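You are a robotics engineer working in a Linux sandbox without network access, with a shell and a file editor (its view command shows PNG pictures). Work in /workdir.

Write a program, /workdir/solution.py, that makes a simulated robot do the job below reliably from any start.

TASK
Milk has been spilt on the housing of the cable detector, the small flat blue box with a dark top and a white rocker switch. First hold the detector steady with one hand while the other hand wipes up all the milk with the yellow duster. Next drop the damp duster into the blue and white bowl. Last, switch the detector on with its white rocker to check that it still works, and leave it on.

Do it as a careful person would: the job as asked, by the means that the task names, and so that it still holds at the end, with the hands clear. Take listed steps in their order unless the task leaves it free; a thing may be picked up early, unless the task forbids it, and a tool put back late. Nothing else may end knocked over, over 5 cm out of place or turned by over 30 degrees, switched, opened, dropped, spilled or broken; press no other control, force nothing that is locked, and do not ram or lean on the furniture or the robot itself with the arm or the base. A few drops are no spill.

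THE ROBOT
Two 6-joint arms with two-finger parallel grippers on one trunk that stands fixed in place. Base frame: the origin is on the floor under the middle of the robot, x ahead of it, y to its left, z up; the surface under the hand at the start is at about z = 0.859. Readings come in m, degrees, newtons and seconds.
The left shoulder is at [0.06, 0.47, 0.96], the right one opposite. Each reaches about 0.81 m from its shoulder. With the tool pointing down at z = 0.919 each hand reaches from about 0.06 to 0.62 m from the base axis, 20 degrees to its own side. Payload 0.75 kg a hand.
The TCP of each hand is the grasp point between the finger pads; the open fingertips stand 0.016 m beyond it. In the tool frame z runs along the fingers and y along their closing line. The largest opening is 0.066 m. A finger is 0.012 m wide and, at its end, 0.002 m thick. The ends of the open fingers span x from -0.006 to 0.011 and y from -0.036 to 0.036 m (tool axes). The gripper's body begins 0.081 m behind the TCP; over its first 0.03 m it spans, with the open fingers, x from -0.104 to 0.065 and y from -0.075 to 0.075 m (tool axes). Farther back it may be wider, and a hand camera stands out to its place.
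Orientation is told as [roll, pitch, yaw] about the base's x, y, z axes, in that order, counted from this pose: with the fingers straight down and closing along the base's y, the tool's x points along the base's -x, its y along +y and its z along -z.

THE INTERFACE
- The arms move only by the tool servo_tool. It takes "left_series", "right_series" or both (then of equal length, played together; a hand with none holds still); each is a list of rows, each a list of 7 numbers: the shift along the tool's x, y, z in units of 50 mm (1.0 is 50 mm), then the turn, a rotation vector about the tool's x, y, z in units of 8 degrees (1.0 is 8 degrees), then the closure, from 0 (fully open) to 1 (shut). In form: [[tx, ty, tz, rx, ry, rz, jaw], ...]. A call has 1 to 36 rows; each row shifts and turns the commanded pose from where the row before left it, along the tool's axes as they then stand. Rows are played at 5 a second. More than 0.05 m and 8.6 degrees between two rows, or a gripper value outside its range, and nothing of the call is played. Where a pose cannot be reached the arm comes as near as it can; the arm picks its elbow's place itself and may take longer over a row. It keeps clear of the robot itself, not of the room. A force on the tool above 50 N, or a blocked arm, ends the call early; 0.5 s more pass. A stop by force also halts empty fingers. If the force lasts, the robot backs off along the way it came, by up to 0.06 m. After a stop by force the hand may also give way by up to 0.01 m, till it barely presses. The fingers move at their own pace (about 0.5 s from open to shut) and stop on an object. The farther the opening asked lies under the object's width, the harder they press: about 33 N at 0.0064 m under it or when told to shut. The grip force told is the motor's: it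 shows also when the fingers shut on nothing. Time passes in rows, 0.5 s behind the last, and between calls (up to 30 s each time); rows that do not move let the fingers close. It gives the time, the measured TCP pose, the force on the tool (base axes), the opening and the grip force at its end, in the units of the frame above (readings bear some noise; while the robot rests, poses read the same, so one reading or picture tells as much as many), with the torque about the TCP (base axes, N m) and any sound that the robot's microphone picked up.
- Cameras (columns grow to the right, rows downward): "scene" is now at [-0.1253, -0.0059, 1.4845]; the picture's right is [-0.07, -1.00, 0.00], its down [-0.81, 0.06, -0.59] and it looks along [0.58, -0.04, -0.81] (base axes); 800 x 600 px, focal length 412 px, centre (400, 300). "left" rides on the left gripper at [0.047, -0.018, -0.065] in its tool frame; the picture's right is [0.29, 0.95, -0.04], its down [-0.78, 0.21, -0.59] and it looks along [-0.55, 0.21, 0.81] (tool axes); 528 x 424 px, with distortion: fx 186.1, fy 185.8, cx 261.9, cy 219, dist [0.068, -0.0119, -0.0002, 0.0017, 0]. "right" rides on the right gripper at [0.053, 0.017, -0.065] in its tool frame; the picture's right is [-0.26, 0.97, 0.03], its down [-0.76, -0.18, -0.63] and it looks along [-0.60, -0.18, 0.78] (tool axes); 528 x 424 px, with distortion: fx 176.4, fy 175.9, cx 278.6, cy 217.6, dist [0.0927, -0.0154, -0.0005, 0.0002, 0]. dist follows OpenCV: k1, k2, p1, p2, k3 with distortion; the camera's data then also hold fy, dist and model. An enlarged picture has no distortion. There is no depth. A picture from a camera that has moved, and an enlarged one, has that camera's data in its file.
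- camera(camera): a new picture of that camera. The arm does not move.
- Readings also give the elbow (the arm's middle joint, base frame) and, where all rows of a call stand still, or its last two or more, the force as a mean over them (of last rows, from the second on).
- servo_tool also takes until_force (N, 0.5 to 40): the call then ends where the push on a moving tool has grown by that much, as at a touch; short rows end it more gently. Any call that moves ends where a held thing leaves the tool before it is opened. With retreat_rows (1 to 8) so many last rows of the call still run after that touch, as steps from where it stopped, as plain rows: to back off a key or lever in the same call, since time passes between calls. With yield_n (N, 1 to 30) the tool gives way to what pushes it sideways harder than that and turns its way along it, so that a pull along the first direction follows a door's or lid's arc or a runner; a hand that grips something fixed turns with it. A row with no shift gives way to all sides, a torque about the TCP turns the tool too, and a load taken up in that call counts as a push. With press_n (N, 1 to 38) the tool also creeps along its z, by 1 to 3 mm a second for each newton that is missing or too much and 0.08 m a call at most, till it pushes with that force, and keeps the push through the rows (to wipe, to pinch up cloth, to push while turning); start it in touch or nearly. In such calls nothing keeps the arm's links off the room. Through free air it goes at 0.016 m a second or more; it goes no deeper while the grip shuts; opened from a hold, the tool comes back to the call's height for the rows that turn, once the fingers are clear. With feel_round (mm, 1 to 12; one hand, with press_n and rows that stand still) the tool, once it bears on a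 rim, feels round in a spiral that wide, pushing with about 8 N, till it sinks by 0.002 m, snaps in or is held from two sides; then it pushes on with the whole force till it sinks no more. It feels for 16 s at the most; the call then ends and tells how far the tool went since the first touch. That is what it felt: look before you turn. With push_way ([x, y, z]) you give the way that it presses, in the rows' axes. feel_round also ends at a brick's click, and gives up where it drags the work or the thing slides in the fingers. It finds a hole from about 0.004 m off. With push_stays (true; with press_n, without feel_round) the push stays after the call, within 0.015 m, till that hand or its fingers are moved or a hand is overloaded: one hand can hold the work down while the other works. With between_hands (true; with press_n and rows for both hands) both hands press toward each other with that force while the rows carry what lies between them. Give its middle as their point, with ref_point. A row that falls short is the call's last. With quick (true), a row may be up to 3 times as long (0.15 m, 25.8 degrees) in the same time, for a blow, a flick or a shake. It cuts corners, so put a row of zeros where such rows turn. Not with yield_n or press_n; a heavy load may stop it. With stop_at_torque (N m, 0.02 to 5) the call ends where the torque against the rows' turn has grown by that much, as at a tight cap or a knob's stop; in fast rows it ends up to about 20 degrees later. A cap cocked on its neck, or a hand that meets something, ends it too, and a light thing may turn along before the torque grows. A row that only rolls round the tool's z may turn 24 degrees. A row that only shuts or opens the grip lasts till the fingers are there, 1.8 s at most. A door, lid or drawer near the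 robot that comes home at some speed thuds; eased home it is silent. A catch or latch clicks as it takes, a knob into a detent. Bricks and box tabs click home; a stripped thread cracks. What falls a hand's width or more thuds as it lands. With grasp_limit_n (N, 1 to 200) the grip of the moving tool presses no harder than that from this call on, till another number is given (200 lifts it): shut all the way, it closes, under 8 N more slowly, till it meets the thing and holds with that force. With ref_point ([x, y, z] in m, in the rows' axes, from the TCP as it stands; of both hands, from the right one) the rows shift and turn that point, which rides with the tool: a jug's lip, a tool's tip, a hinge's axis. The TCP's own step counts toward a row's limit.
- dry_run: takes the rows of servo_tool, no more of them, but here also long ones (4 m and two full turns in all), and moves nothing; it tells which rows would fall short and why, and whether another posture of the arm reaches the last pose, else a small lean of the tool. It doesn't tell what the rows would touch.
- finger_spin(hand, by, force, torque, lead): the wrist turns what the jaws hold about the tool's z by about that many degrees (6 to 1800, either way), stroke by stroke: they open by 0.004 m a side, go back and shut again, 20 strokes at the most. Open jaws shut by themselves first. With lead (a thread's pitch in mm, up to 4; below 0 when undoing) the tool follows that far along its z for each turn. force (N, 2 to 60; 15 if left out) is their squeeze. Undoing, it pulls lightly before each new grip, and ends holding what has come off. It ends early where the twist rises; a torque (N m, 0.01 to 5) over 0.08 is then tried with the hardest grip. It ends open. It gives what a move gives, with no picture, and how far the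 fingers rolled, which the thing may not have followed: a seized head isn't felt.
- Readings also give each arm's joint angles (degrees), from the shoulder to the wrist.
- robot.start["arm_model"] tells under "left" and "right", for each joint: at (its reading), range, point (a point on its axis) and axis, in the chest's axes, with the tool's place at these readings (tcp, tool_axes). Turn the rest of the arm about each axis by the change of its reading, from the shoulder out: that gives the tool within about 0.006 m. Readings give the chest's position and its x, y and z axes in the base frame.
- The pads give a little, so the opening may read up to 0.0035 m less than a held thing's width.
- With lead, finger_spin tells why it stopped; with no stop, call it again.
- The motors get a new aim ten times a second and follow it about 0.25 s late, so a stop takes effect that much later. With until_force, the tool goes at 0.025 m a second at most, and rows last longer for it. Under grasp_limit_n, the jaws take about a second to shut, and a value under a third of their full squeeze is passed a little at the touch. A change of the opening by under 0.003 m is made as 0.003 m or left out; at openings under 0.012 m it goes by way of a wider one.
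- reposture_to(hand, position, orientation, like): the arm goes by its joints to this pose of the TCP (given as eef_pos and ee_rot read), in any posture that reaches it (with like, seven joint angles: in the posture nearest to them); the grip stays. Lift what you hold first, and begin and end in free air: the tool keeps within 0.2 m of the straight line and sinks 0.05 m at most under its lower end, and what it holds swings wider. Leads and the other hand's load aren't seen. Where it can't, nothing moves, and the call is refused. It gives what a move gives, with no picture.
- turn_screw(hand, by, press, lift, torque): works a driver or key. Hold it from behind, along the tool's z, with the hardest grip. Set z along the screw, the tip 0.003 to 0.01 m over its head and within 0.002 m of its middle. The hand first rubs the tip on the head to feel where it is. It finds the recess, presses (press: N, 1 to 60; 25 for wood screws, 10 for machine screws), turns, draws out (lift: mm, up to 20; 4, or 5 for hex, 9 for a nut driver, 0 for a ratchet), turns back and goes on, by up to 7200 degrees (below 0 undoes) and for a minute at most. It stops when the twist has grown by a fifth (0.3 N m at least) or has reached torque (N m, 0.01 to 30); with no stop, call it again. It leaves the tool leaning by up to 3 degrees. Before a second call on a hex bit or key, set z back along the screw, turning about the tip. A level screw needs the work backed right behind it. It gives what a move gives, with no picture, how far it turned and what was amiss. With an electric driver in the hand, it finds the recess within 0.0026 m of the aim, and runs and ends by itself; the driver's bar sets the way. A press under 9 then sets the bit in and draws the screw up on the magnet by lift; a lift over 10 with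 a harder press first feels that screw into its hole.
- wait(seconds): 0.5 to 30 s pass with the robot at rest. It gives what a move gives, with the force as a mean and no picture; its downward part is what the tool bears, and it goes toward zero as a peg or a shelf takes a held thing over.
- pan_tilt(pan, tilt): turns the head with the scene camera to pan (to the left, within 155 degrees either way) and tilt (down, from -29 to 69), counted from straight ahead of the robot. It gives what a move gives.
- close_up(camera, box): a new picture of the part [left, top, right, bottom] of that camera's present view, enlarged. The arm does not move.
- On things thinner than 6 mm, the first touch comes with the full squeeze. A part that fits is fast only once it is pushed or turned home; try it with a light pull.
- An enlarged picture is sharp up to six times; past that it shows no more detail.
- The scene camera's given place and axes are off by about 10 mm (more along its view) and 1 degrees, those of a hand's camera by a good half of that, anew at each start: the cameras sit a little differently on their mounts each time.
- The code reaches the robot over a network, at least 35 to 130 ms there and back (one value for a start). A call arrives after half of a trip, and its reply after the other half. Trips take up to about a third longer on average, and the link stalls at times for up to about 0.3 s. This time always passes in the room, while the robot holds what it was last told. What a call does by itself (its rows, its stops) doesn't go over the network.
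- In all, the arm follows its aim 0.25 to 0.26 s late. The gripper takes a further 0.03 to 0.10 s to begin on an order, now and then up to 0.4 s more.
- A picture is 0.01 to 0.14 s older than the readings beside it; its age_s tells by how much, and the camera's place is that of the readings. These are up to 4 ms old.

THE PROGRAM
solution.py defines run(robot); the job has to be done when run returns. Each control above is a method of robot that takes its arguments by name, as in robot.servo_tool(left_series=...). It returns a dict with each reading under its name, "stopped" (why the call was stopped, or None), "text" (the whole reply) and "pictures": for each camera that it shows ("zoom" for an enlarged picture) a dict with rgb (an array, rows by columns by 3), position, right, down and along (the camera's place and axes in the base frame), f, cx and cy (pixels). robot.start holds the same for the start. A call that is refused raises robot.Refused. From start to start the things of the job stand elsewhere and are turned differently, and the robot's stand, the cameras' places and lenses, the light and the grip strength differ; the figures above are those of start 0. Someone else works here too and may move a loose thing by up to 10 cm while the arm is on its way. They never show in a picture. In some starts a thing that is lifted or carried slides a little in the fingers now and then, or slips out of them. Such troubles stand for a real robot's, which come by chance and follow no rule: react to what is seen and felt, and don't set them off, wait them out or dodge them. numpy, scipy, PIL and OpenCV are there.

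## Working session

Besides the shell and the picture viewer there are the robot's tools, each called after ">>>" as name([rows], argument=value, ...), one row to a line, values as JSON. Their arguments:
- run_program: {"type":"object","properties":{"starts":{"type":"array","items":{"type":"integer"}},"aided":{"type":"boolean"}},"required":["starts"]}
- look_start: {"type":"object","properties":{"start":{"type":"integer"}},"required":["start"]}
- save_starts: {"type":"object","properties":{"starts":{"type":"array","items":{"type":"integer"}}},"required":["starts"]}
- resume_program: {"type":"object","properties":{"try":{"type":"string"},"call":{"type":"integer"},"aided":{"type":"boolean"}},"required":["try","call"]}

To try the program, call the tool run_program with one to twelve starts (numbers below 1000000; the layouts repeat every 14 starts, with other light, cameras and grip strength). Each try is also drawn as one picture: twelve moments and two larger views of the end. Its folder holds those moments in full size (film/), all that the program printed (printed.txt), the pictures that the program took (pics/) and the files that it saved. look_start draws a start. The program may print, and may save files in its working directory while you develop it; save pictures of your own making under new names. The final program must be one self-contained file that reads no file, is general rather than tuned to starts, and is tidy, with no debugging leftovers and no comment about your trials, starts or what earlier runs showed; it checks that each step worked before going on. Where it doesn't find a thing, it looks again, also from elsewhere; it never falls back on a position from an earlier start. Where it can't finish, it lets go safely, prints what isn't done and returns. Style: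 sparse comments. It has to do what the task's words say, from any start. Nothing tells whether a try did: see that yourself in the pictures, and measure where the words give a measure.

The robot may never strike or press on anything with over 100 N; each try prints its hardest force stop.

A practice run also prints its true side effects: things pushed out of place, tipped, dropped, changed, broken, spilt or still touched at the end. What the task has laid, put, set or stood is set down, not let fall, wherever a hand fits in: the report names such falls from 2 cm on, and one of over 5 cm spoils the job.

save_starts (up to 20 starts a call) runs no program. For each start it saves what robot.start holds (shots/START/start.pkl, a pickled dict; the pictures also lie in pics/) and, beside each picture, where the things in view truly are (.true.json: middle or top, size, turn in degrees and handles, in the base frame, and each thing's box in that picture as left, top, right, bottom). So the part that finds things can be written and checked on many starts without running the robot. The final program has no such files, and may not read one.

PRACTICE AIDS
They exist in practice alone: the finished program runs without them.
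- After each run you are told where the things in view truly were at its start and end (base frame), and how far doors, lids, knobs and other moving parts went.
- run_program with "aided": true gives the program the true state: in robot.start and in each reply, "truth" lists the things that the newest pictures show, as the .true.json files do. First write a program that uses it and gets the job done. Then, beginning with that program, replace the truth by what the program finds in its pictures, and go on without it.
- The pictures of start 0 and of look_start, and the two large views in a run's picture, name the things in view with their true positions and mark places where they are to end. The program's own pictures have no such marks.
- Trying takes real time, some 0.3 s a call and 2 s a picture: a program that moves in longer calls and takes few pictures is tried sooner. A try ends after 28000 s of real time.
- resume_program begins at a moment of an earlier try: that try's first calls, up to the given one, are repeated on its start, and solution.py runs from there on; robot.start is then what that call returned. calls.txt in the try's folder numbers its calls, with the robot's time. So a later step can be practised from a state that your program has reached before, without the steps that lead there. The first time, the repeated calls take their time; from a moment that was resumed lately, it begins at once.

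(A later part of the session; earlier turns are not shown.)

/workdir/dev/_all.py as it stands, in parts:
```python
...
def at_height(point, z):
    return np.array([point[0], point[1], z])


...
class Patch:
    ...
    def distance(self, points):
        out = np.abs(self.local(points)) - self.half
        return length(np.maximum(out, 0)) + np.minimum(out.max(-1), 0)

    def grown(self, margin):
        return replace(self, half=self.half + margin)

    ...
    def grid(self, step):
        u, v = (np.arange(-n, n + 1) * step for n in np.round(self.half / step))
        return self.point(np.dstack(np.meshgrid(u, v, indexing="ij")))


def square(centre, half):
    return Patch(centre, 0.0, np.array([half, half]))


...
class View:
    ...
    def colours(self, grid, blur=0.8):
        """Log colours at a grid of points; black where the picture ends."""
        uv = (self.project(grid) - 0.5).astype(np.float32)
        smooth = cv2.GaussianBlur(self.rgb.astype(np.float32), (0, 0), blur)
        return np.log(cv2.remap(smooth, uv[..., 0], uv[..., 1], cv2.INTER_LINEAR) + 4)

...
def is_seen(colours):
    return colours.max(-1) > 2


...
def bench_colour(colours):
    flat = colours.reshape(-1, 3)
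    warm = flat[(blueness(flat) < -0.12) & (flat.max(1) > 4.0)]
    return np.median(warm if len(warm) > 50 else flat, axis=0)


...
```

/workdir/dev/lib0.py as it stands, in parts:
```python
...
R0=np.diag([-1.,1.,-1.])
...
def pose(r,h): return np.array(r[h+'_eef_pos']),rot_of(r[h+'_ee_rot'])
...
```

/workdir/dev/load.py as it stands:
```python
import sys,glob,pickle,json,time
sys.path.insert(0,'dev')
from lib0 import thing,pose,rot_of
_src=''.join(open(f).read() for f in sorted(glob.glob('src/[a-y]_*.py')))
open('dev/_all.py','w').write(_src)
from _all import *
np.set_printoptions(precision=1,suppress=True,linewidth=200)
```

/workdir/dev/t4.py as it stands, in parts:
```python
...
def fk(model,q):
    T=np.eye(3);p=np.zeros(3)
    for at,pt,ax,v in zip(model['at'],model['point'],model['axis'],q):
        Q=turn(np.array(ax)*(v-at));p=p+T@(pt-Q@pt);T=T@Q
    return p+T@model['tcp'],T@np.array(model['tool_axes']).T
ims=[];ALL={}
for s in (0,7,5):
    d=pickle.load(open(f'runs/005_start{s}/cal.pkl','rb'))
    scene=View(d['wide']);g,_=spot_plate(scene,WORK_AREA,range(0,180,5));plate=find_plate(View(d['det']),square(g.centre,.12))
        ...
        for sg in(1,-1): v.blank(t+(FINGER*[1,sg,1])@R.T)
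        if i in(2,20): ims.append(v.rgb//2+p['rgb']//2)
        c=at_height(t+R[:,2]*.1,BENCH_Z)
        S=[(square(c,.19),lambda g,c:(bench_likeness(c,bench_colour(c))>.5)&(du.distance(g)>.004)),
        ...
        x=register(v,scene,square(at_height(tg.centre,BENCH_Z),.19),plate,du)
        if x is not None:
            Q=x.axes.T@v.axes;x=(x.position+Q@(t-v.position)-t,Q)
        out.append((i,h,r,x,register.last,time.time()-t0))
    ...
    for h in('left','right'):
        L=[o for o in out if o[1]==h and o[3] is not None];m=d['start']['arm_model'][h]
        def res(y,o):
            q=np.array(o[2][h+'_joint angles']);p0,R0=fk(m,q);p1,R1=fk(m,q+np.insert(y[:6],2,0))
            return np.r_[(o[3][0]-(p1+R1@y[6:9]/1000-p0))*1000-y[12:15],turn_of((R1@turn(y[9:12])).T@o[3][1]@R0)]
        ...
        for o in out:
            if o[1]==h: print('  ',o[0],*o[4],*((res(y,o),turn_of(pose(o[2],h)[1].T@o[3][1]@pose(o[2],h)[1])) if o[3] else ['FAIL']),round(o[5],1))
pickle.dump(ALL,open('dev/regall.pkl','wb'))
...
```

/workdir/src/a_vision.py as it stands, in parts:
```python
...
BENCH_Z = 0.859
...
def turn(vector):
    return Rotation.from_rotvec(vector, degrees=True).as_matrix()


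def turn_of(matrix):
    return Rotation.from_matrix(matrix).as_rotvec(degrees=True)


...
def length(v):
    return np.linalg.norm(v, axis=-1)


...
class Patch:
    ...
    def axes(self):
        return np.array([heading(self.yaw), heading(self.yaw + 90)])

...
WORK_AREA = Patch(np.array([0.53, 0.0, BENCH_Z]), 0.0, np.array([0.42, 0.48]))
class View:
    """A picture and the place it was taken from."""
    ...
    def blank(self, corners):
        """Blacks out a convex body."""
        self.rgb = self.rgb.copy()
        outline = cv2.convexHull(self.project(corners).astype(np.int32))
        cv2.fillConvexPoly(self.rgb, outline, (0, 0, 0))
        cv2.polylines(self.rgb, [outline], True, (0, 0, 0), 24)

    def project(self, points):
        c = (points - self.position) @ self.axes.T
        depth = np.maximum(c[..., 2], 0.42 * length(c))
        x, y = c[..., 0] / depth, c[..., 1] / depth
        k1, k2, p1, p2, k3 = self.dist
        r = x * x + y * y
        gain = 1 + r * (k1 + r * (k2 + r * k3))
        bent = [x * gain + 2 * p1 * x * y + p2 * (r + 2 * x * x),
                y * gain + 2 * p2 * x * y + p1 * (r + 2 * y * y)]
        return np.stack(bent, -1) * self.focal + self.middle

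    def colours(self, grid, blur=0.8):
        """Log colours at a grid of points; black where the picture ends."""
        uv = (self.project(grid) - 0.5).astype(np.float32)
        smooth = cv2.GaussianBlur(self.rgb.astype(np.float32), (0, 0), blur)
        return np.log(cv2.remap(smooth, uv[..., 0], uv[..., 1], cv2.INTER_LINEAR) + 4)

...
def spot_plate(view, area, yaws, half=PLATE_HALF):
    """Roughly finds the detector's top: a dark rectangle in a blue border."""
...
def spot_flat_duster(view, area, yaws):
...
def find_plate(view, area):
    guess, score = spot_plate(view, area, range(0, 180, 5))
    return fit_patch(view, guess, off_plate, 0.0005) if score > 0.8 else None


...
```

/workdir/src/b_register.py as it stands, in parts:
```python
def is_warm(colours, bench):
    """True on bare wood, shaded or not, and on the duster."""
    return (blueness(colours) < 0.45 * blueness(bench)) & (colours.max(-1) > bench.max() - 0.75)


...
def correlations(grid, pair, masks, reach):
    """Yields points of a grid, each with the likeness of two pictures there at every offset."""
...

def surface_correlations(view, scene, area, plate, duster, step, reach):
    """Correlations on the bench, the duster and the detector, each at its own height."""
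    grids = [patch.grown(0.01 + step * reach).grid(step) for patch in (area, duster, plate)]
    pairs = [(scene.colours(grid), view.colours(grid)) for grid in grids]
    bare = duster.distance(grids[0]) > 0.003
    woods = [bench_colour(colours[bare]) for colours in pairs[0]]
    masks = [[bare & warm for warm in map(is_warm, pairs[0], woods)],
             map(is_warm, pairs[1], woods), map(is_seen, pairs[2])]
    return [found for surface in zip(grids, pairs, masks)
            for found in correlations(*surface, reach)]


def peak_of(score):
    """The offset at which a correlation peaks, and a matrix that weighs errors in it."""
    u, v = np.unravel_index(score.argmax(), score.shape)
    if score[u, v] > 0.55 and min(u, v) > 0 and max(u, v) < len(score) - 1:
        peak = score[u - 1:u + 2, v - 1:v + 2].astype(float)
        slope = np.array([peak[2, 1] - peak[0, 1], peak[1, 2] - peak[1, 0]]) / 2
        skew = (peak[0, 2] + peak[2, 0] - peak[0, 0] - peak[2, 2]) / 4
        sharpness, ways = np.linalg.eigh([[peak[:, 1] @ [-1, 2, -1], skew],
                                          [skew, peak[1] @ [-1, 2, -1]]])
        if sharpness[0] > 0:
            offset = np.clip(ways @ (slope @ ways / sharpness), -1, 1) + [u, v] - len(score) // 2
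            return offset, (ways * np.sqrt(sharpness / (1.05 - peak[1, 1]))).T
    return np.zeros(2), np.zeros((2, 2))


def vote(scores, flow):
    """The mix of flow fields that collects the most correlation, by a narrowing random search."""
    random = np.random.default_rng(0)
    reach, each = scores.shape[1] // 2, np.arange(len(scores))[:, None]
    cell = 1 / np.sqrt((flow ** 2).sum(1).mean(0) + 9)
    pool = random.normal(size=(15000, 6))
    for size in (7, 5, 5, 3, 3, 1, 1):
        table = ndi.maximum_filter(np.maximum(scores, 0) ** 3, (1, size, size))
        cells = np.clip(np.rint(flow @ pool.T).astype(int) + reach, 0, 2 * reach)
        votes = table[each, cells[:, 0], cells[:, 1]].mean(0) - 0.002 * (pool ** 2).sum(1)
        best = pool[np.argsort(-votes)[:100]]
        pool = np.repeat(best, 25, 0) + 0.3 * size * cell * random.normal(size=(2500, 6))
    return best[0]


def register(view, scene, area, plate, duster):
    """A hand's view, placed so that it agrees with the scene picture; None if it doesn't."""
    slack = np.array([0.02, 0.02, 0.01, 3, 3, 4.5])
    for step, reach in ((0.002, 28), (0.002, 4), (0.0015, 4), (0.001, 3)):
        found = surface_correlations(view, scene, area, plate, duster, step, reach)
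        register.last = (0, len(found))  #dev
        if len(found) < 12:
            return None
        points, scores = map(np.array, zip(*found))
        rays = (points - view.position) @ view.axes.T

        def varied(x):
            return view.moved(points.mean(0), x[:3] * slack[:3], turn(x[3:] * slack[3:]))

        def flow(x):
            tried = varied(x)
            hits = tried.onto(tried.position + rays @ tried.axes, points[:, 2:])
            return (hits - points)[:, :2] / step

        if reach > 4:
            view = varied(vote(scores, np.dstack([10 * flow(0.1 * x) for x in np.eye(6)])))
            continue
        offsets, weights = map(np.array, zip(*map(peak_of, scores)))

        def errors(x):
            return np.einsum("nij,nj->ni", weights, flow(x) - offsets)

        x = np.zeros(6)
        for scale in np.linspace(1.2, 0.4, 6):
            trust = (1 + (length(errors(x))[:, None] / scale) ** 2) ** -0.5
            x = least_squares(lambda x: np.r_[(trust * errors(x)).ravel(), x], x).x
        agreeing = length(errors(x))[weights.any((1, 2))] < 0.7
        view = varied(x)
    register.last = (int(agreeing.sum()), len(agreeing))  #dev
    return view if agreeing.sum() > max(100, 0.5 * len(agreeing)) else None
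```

```bash
cd /workdir && python3 - <<'E'
s=open('src/b_register.py').read()
s=s.replace("((0.002, 28), (0.002, 4), (0.0015, 4), (0.001, 3))","((0.002, 28), (0.002, 7), (0.002, 5), (0.0015, 4), (0.0015, 3), (0.001, 3))").replace("if reach > 4:","if reach > 20:")
s=s.replace("np.linspace(1.2, 0.4, 6)","np.geomspace(0.4 * reach, 0.45, 8)").replace("- 0.002 * (pool ** 2).sum(1)","- 0.005 * (pool ** 2).sum(1)")
open('src/b_register.py','w').write(s)
s=open('dev/t4.py').read()
s=s.replace("        if i in(2,20): ims.append(v.rgb//2+p['rgb']//2)\n","")
s=s.replace("        if x is not None:\n","""        if i==20:
            G=square(at_height(tg.centre,BENCH_Z),.2).grid(.001)[::-1,::-1]
            ims+=[np.exp(w.colours(G)).clip(0,255).astype(np.uint8) for w in(scene,x or v)]
        if x is not None:\n""")
s=s.replace("if o[1]==h: print","if o[1]==h and (not o[3] or o[0]==20 or abs(res(y,o)/[4,4,6,1.2,1.2,1.2]).max()>1): print")
open('dev/t4.py','w').write(s)
E
python3 dev/t4.py | sed 's/\] \[[^]]*\] \([0-9.]*\)$/] \1/' | awk '{$1=$1};1'
```

```text
0 left [ 0.1 -0.3 0.4 0.8 0. -2.3 -5.6 1. 0.1 0.5 0.1 0.2 12.5 0.2 0.1] apex [-8.8 2.4 2.1]
0 right [ 0.5 -1.1 0.9 -0.3 -0.4 0.5 -4.2 0.8 4.5 0. -0.1 0.1 12.4 -0.9 1.3] apex [-8.6 -1. 2.4]
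12 210 401 [ 1.2 -5.8 8.4 -1.8 0.8 -0.6] 4.6
20 73 105 FAIL 2.7
21 226 339 [ 2.4 -7.8 -5.7 0.6 -1.1 -0.6] 4.8
7 left [ 1.3 -0.4 0.6 -3.3 0.1 2.1 -6.4 4. 0.6 0.3 1. -0.2 13.1 2.2 -2.7] apex [-6.9 2.7 -1.5]
0 534 705 [ 0.7 -0. 7.7 0. 0.3 0.2] 2.9
5 278 404 [ 4.9 1.4 -6. 1.4 -0.6 1.3] 2.6
6 290 424 [ 0.7 -3.2 -5. -0.7 1.3 0.2] 4.7
9 227 250 [-2.1 -5.9 0.8 0.2 0.8 -1.3] 2.0
7 right [-1.5 -0.7 0.4 3. 0.6 4.3 4.7 1.8 3.9 -0.3 0.2 0.3 9. -2.2 -1.7] apex [1. 1.1 0.5]
20 203 311 [ -0.6 -11.4 -3.1 -1.5 -0.9 -1.2] 2.5
5 left [ -1.6 -0.6 -0.2 2.8 -0.8 -0.4 3.7 -4.2 -11.9 -0. 0.6 0. 5.8 11.3 -1.4] apex [ 2.3 -4.4 -8.7]
7 132 216 [ 2.1 -10.6 -8.2 -1.6 1.2 0.8] 2.3
8 412 587 [ 4.5 1.3 -4.8 -0.1 -0.9 0.4] 3.3
9 85 113 FAIL 1.9
5 right [ 0.1 -0.6 0.4 -0.7 0.1 -1.6 4. -0.7 -2.4 0.4 0.1 -0.2 14.7 16. 2.7] apex [ 2.4 -0.8 -4.3]
11 455 682 [ 1. 0.6 7.7 0.5 1. -0. ] 2.8
13 302 502 [ 1.1 -6.7 3.6 -1.1 -0.1 -0.7] 3.8
20 39 46 FAIL 2.1
22 135 155 [-2.9 1.1 1.6 0.3 1.2 0.5] 1.9
```

View /workdir/dev/v.png

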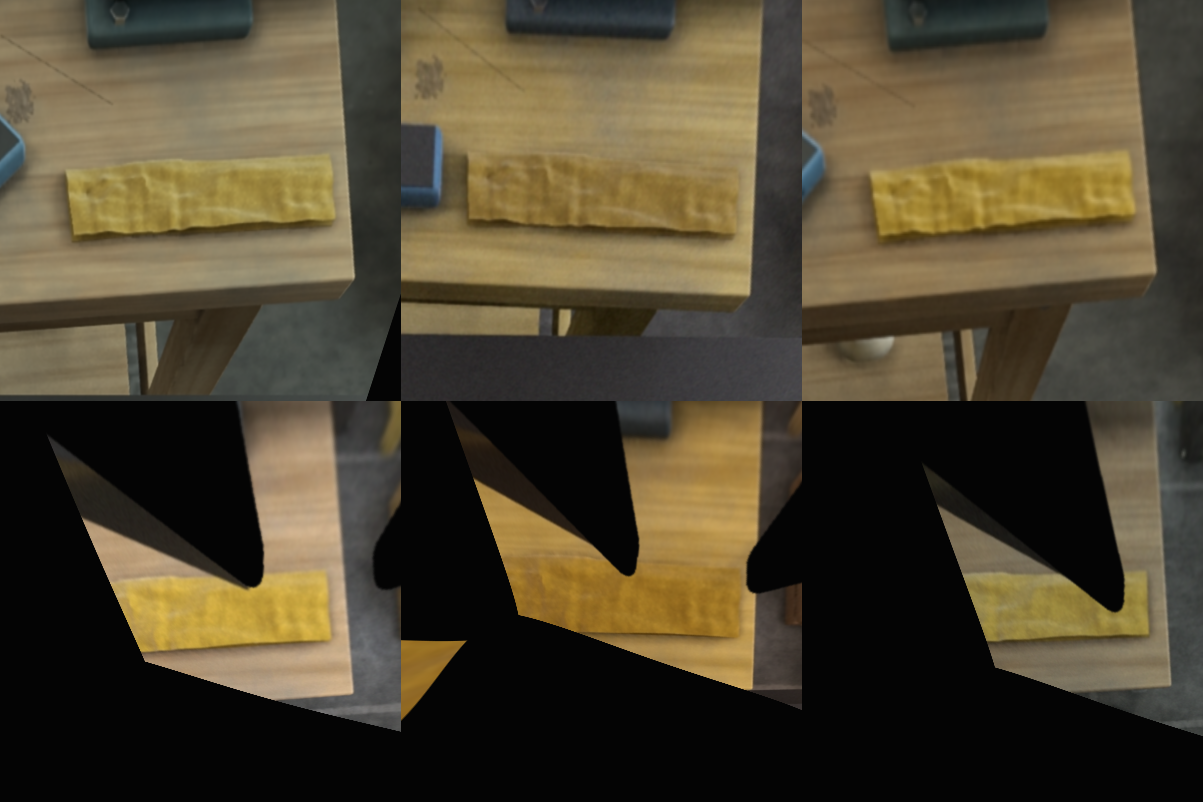

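```bash
cd /workdir && python3 - <<'E'
s=open('src/a_vision.py').read()
s=s.replace("0.42 * length(c)","0.42 * length(c)").replace('''        uv = (self.project(grid) - 0.5).astype(np.float32)
''','''        uv = (self.project(grid) - 0.5).astype(np.float32)
        uv[(grid - self.position) @ self.axes[2] < 0.45 * length(grid - self.position)] = -9
''')
open('src/a_vision.py','w').write(s)
E
cat > dev/t5.py <<'E'
import sys,glob,pickle,json,time
sys.path.insert(0,'dev')
from lib0 import thing,pose
src=open('src/a_vision.py').read()+open('src/b_register.py').read()
for a,b in zip(sys.argv[2::2],sys.argv[3::2]):
    assert a in src,a
    src=src.replace(a,b)
exec(src);cv2.setNumThreads(1)
np.set_printoptions(precision=2,suppress=True,linewidth=200)
FINGER=np.array([[.006,.0335,.016],[-.006,.0335,.016],[.024,.0335,-.06],[-.024,.0335,-.06],[.022,.085,-.06]])
def fk(model,q):
    T=np.eye(3);p=np.zeros(3)
    for at,pt,ax,v in zip(model['at'],model['point'],model['axis'],q):
        Q=turn(np.array(ax)*(v-at));p=p+T@(pt-Q@pt);T=T@Q
    return p+T@model['tcp'],T@np.array(model['tool_axes']).T
RES=[];fails=[];T0=time.time()
for s in (0,7,5):
    d=pickle.load(open(f'runs/005_start{s}/cal.pkl','rb'))
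    scene=View(d['wide']);g,_=spot_plate(scene,WORK_AREA,range(0,180,5));plate=find_plate(View(d['det']),square(g.centre,.12))
    du,_=spot_flat_duster(scene,WORK_AREA,range(0,180,2))
    out=[]
    for i,(h,r,p) in enumerate(d['hand']):
        if i in(4,9,15,20):continue
        t,R=pose(r,h);v=View(p)
        for sg in(1,-1): v.blank(t+(FINGER*[1,sg,1])@R.T)
        tg=du if i in(9,10,20,21,22) else plate
        x=register(v,scene,square(at_height(tg.centre,BENCH_Z),.19),plate,du)
        if x is None: fails.append((s,i));continue
        Q=x.axes.T@v.axes;out.append((i,h,r,(x.position+Q@(t-v.position)-t,Q)))
    for h in('left','right'):
        L=[o for o in out if o[1]==h];m=d['start']['arm_model'][h]
        def res(y,o):
            q=np.array(o[2][h+'_joint angles']);p0,R0=fk(m,q);p1,R1=fk(m,q+np.insert(y[:6],2,0))
            return np.r_[(o[3][0]-(p1+R1@y[6:9]/1000-p0))*1000-y[12:15]-(p0-[.35,0,.86])*y[15:18]*10,turn_of((R1@turn(y[9:12])).T@o[3][1]@R0)]
        y=least_squares(lambda y:np.r_[np.concatenate([res(y,o)/[2,2,2,.6,.6,.6] for o in L]),y/[1,1,1,3,3,3,5,5,5,1,1,1,30,30,10,2,2,2]],np.zeros(18),loss='soft_l1').x
        RES+=[res(y,o) for o in L]
RES=np.abs(RES);print(sys.argv[1],'rms',np.sqrt((RES**2).mean(0)),'max',RES.max(0),fails,int(time.time()-T0))
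E
export OMP_NUM_THREADS=1 OPENBLAS_NUM_THREADS=1
(python3 dev/t5.py base & python3 dev/t5.py plate8 "map(is_seen, pairs[2])" "[is_seen(c) & (plate.distance(grids[2]) < 0.008) for c in pairs[2]]"; wait)
(python3 dev/t5.py plate4 "map(is_seen, pairs[2])" "[is_seen(c) & (plate.distance(grids[2]) < 0.001) for c in pairs[2]]" & python3 dev/t5.py noduster "map(is_seen, pairs[2])" "[is_seen(c) & (plate.distance(grids[2]) < 0.001) for c in pairs[2]]" "map(is_warm, pairs[1], woods)" "[w & (reach>5) for w in map(is_warm, pairs[1], woods)]"; wait)
```

```text
plate8 rms [1.33 2.34 3.84 0.79 0.75 0.38] max [ 3.75  8.91 18.62  4.32  4.57  1.12] [] 183
base rms [1.35 2.27 3.55 0.75 0.76 0.35] max [ 4.46  9.17 18.8   4.03  4.57  0.9 ] [(0, 12), (7, 12), (7, 13)] 190
noduster rms [1.   1.04 1.76 0.26 0.36 0.23] max [3.27 3.52 6.14 0.76 1.06 0.62] [] 168
plate4 rms [1.33 2.17 3.54 0.76 0.7  0.35] max [ 5.56  8.51 18.83  3.96  4.42  1.  ] [] 172
```

```bash
cd /workdir && python3 - <<'E'
s=open('src/b_register.py').read()
a=s.index("def surface_correlations");b=s.index("def peak_of")
s=s[:a]+'''def surface_correlations(view, scene, area, plate, duster, step, reach):
    """Correlations on the bench and on the detector's top, each at its own height."""
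    floor, top = (patch.grown(0.01 + step * reach).grid(step) for patch in (area, plate))
    pair = scene.colours(floor), view.colours(floor)
    bare = duster.distance(floor) > 0.005
    # The duster's sheen depends on the viewpoint, so it only serves the wide searches.
    masks = [is_warm(c, bench_colour(c[bare])) & (bare | (reach > 5)) for c in pair]
    yield from correlations(floor, pair, masks, reach)
    pair = scene.colours(top), view.colours(top)
    masks = [is_seen(c) & (plate.distance(top) < 0.001) for c in pair]
    yield from correlations(top, pair, masks, reach)


'''+s[b:]
s=s.replace("found = surface_correlations(view, scene, area, plate, duster, step, reach)","found = list(surface_correlations(view, scene, area, plate, duster, step, reach))")
open('src/b_register.py','w').write(s)
E
export OMP_NUM_THREADS=1 OPENBLAS_NUM_THREADS=1
(python3 dev/t5.py base & python3 dev/t5.py plate6 "plate.distance(top) < 0.001" "plate.distance(top) < 0.006"; wait)
```

```text
plate6 rms [0.93 1.29 1.6  0.33 0.29 0.23] max [3.19 3.91 4.56 1.19 0.89 0.75] [(5, 22)] 182
base rms [1.04 1.05 1.65 0.24 0.27 0.25] max [3.45 3.31 5.93 0.68 0.62 0.95] [(5, 22)] 192
```

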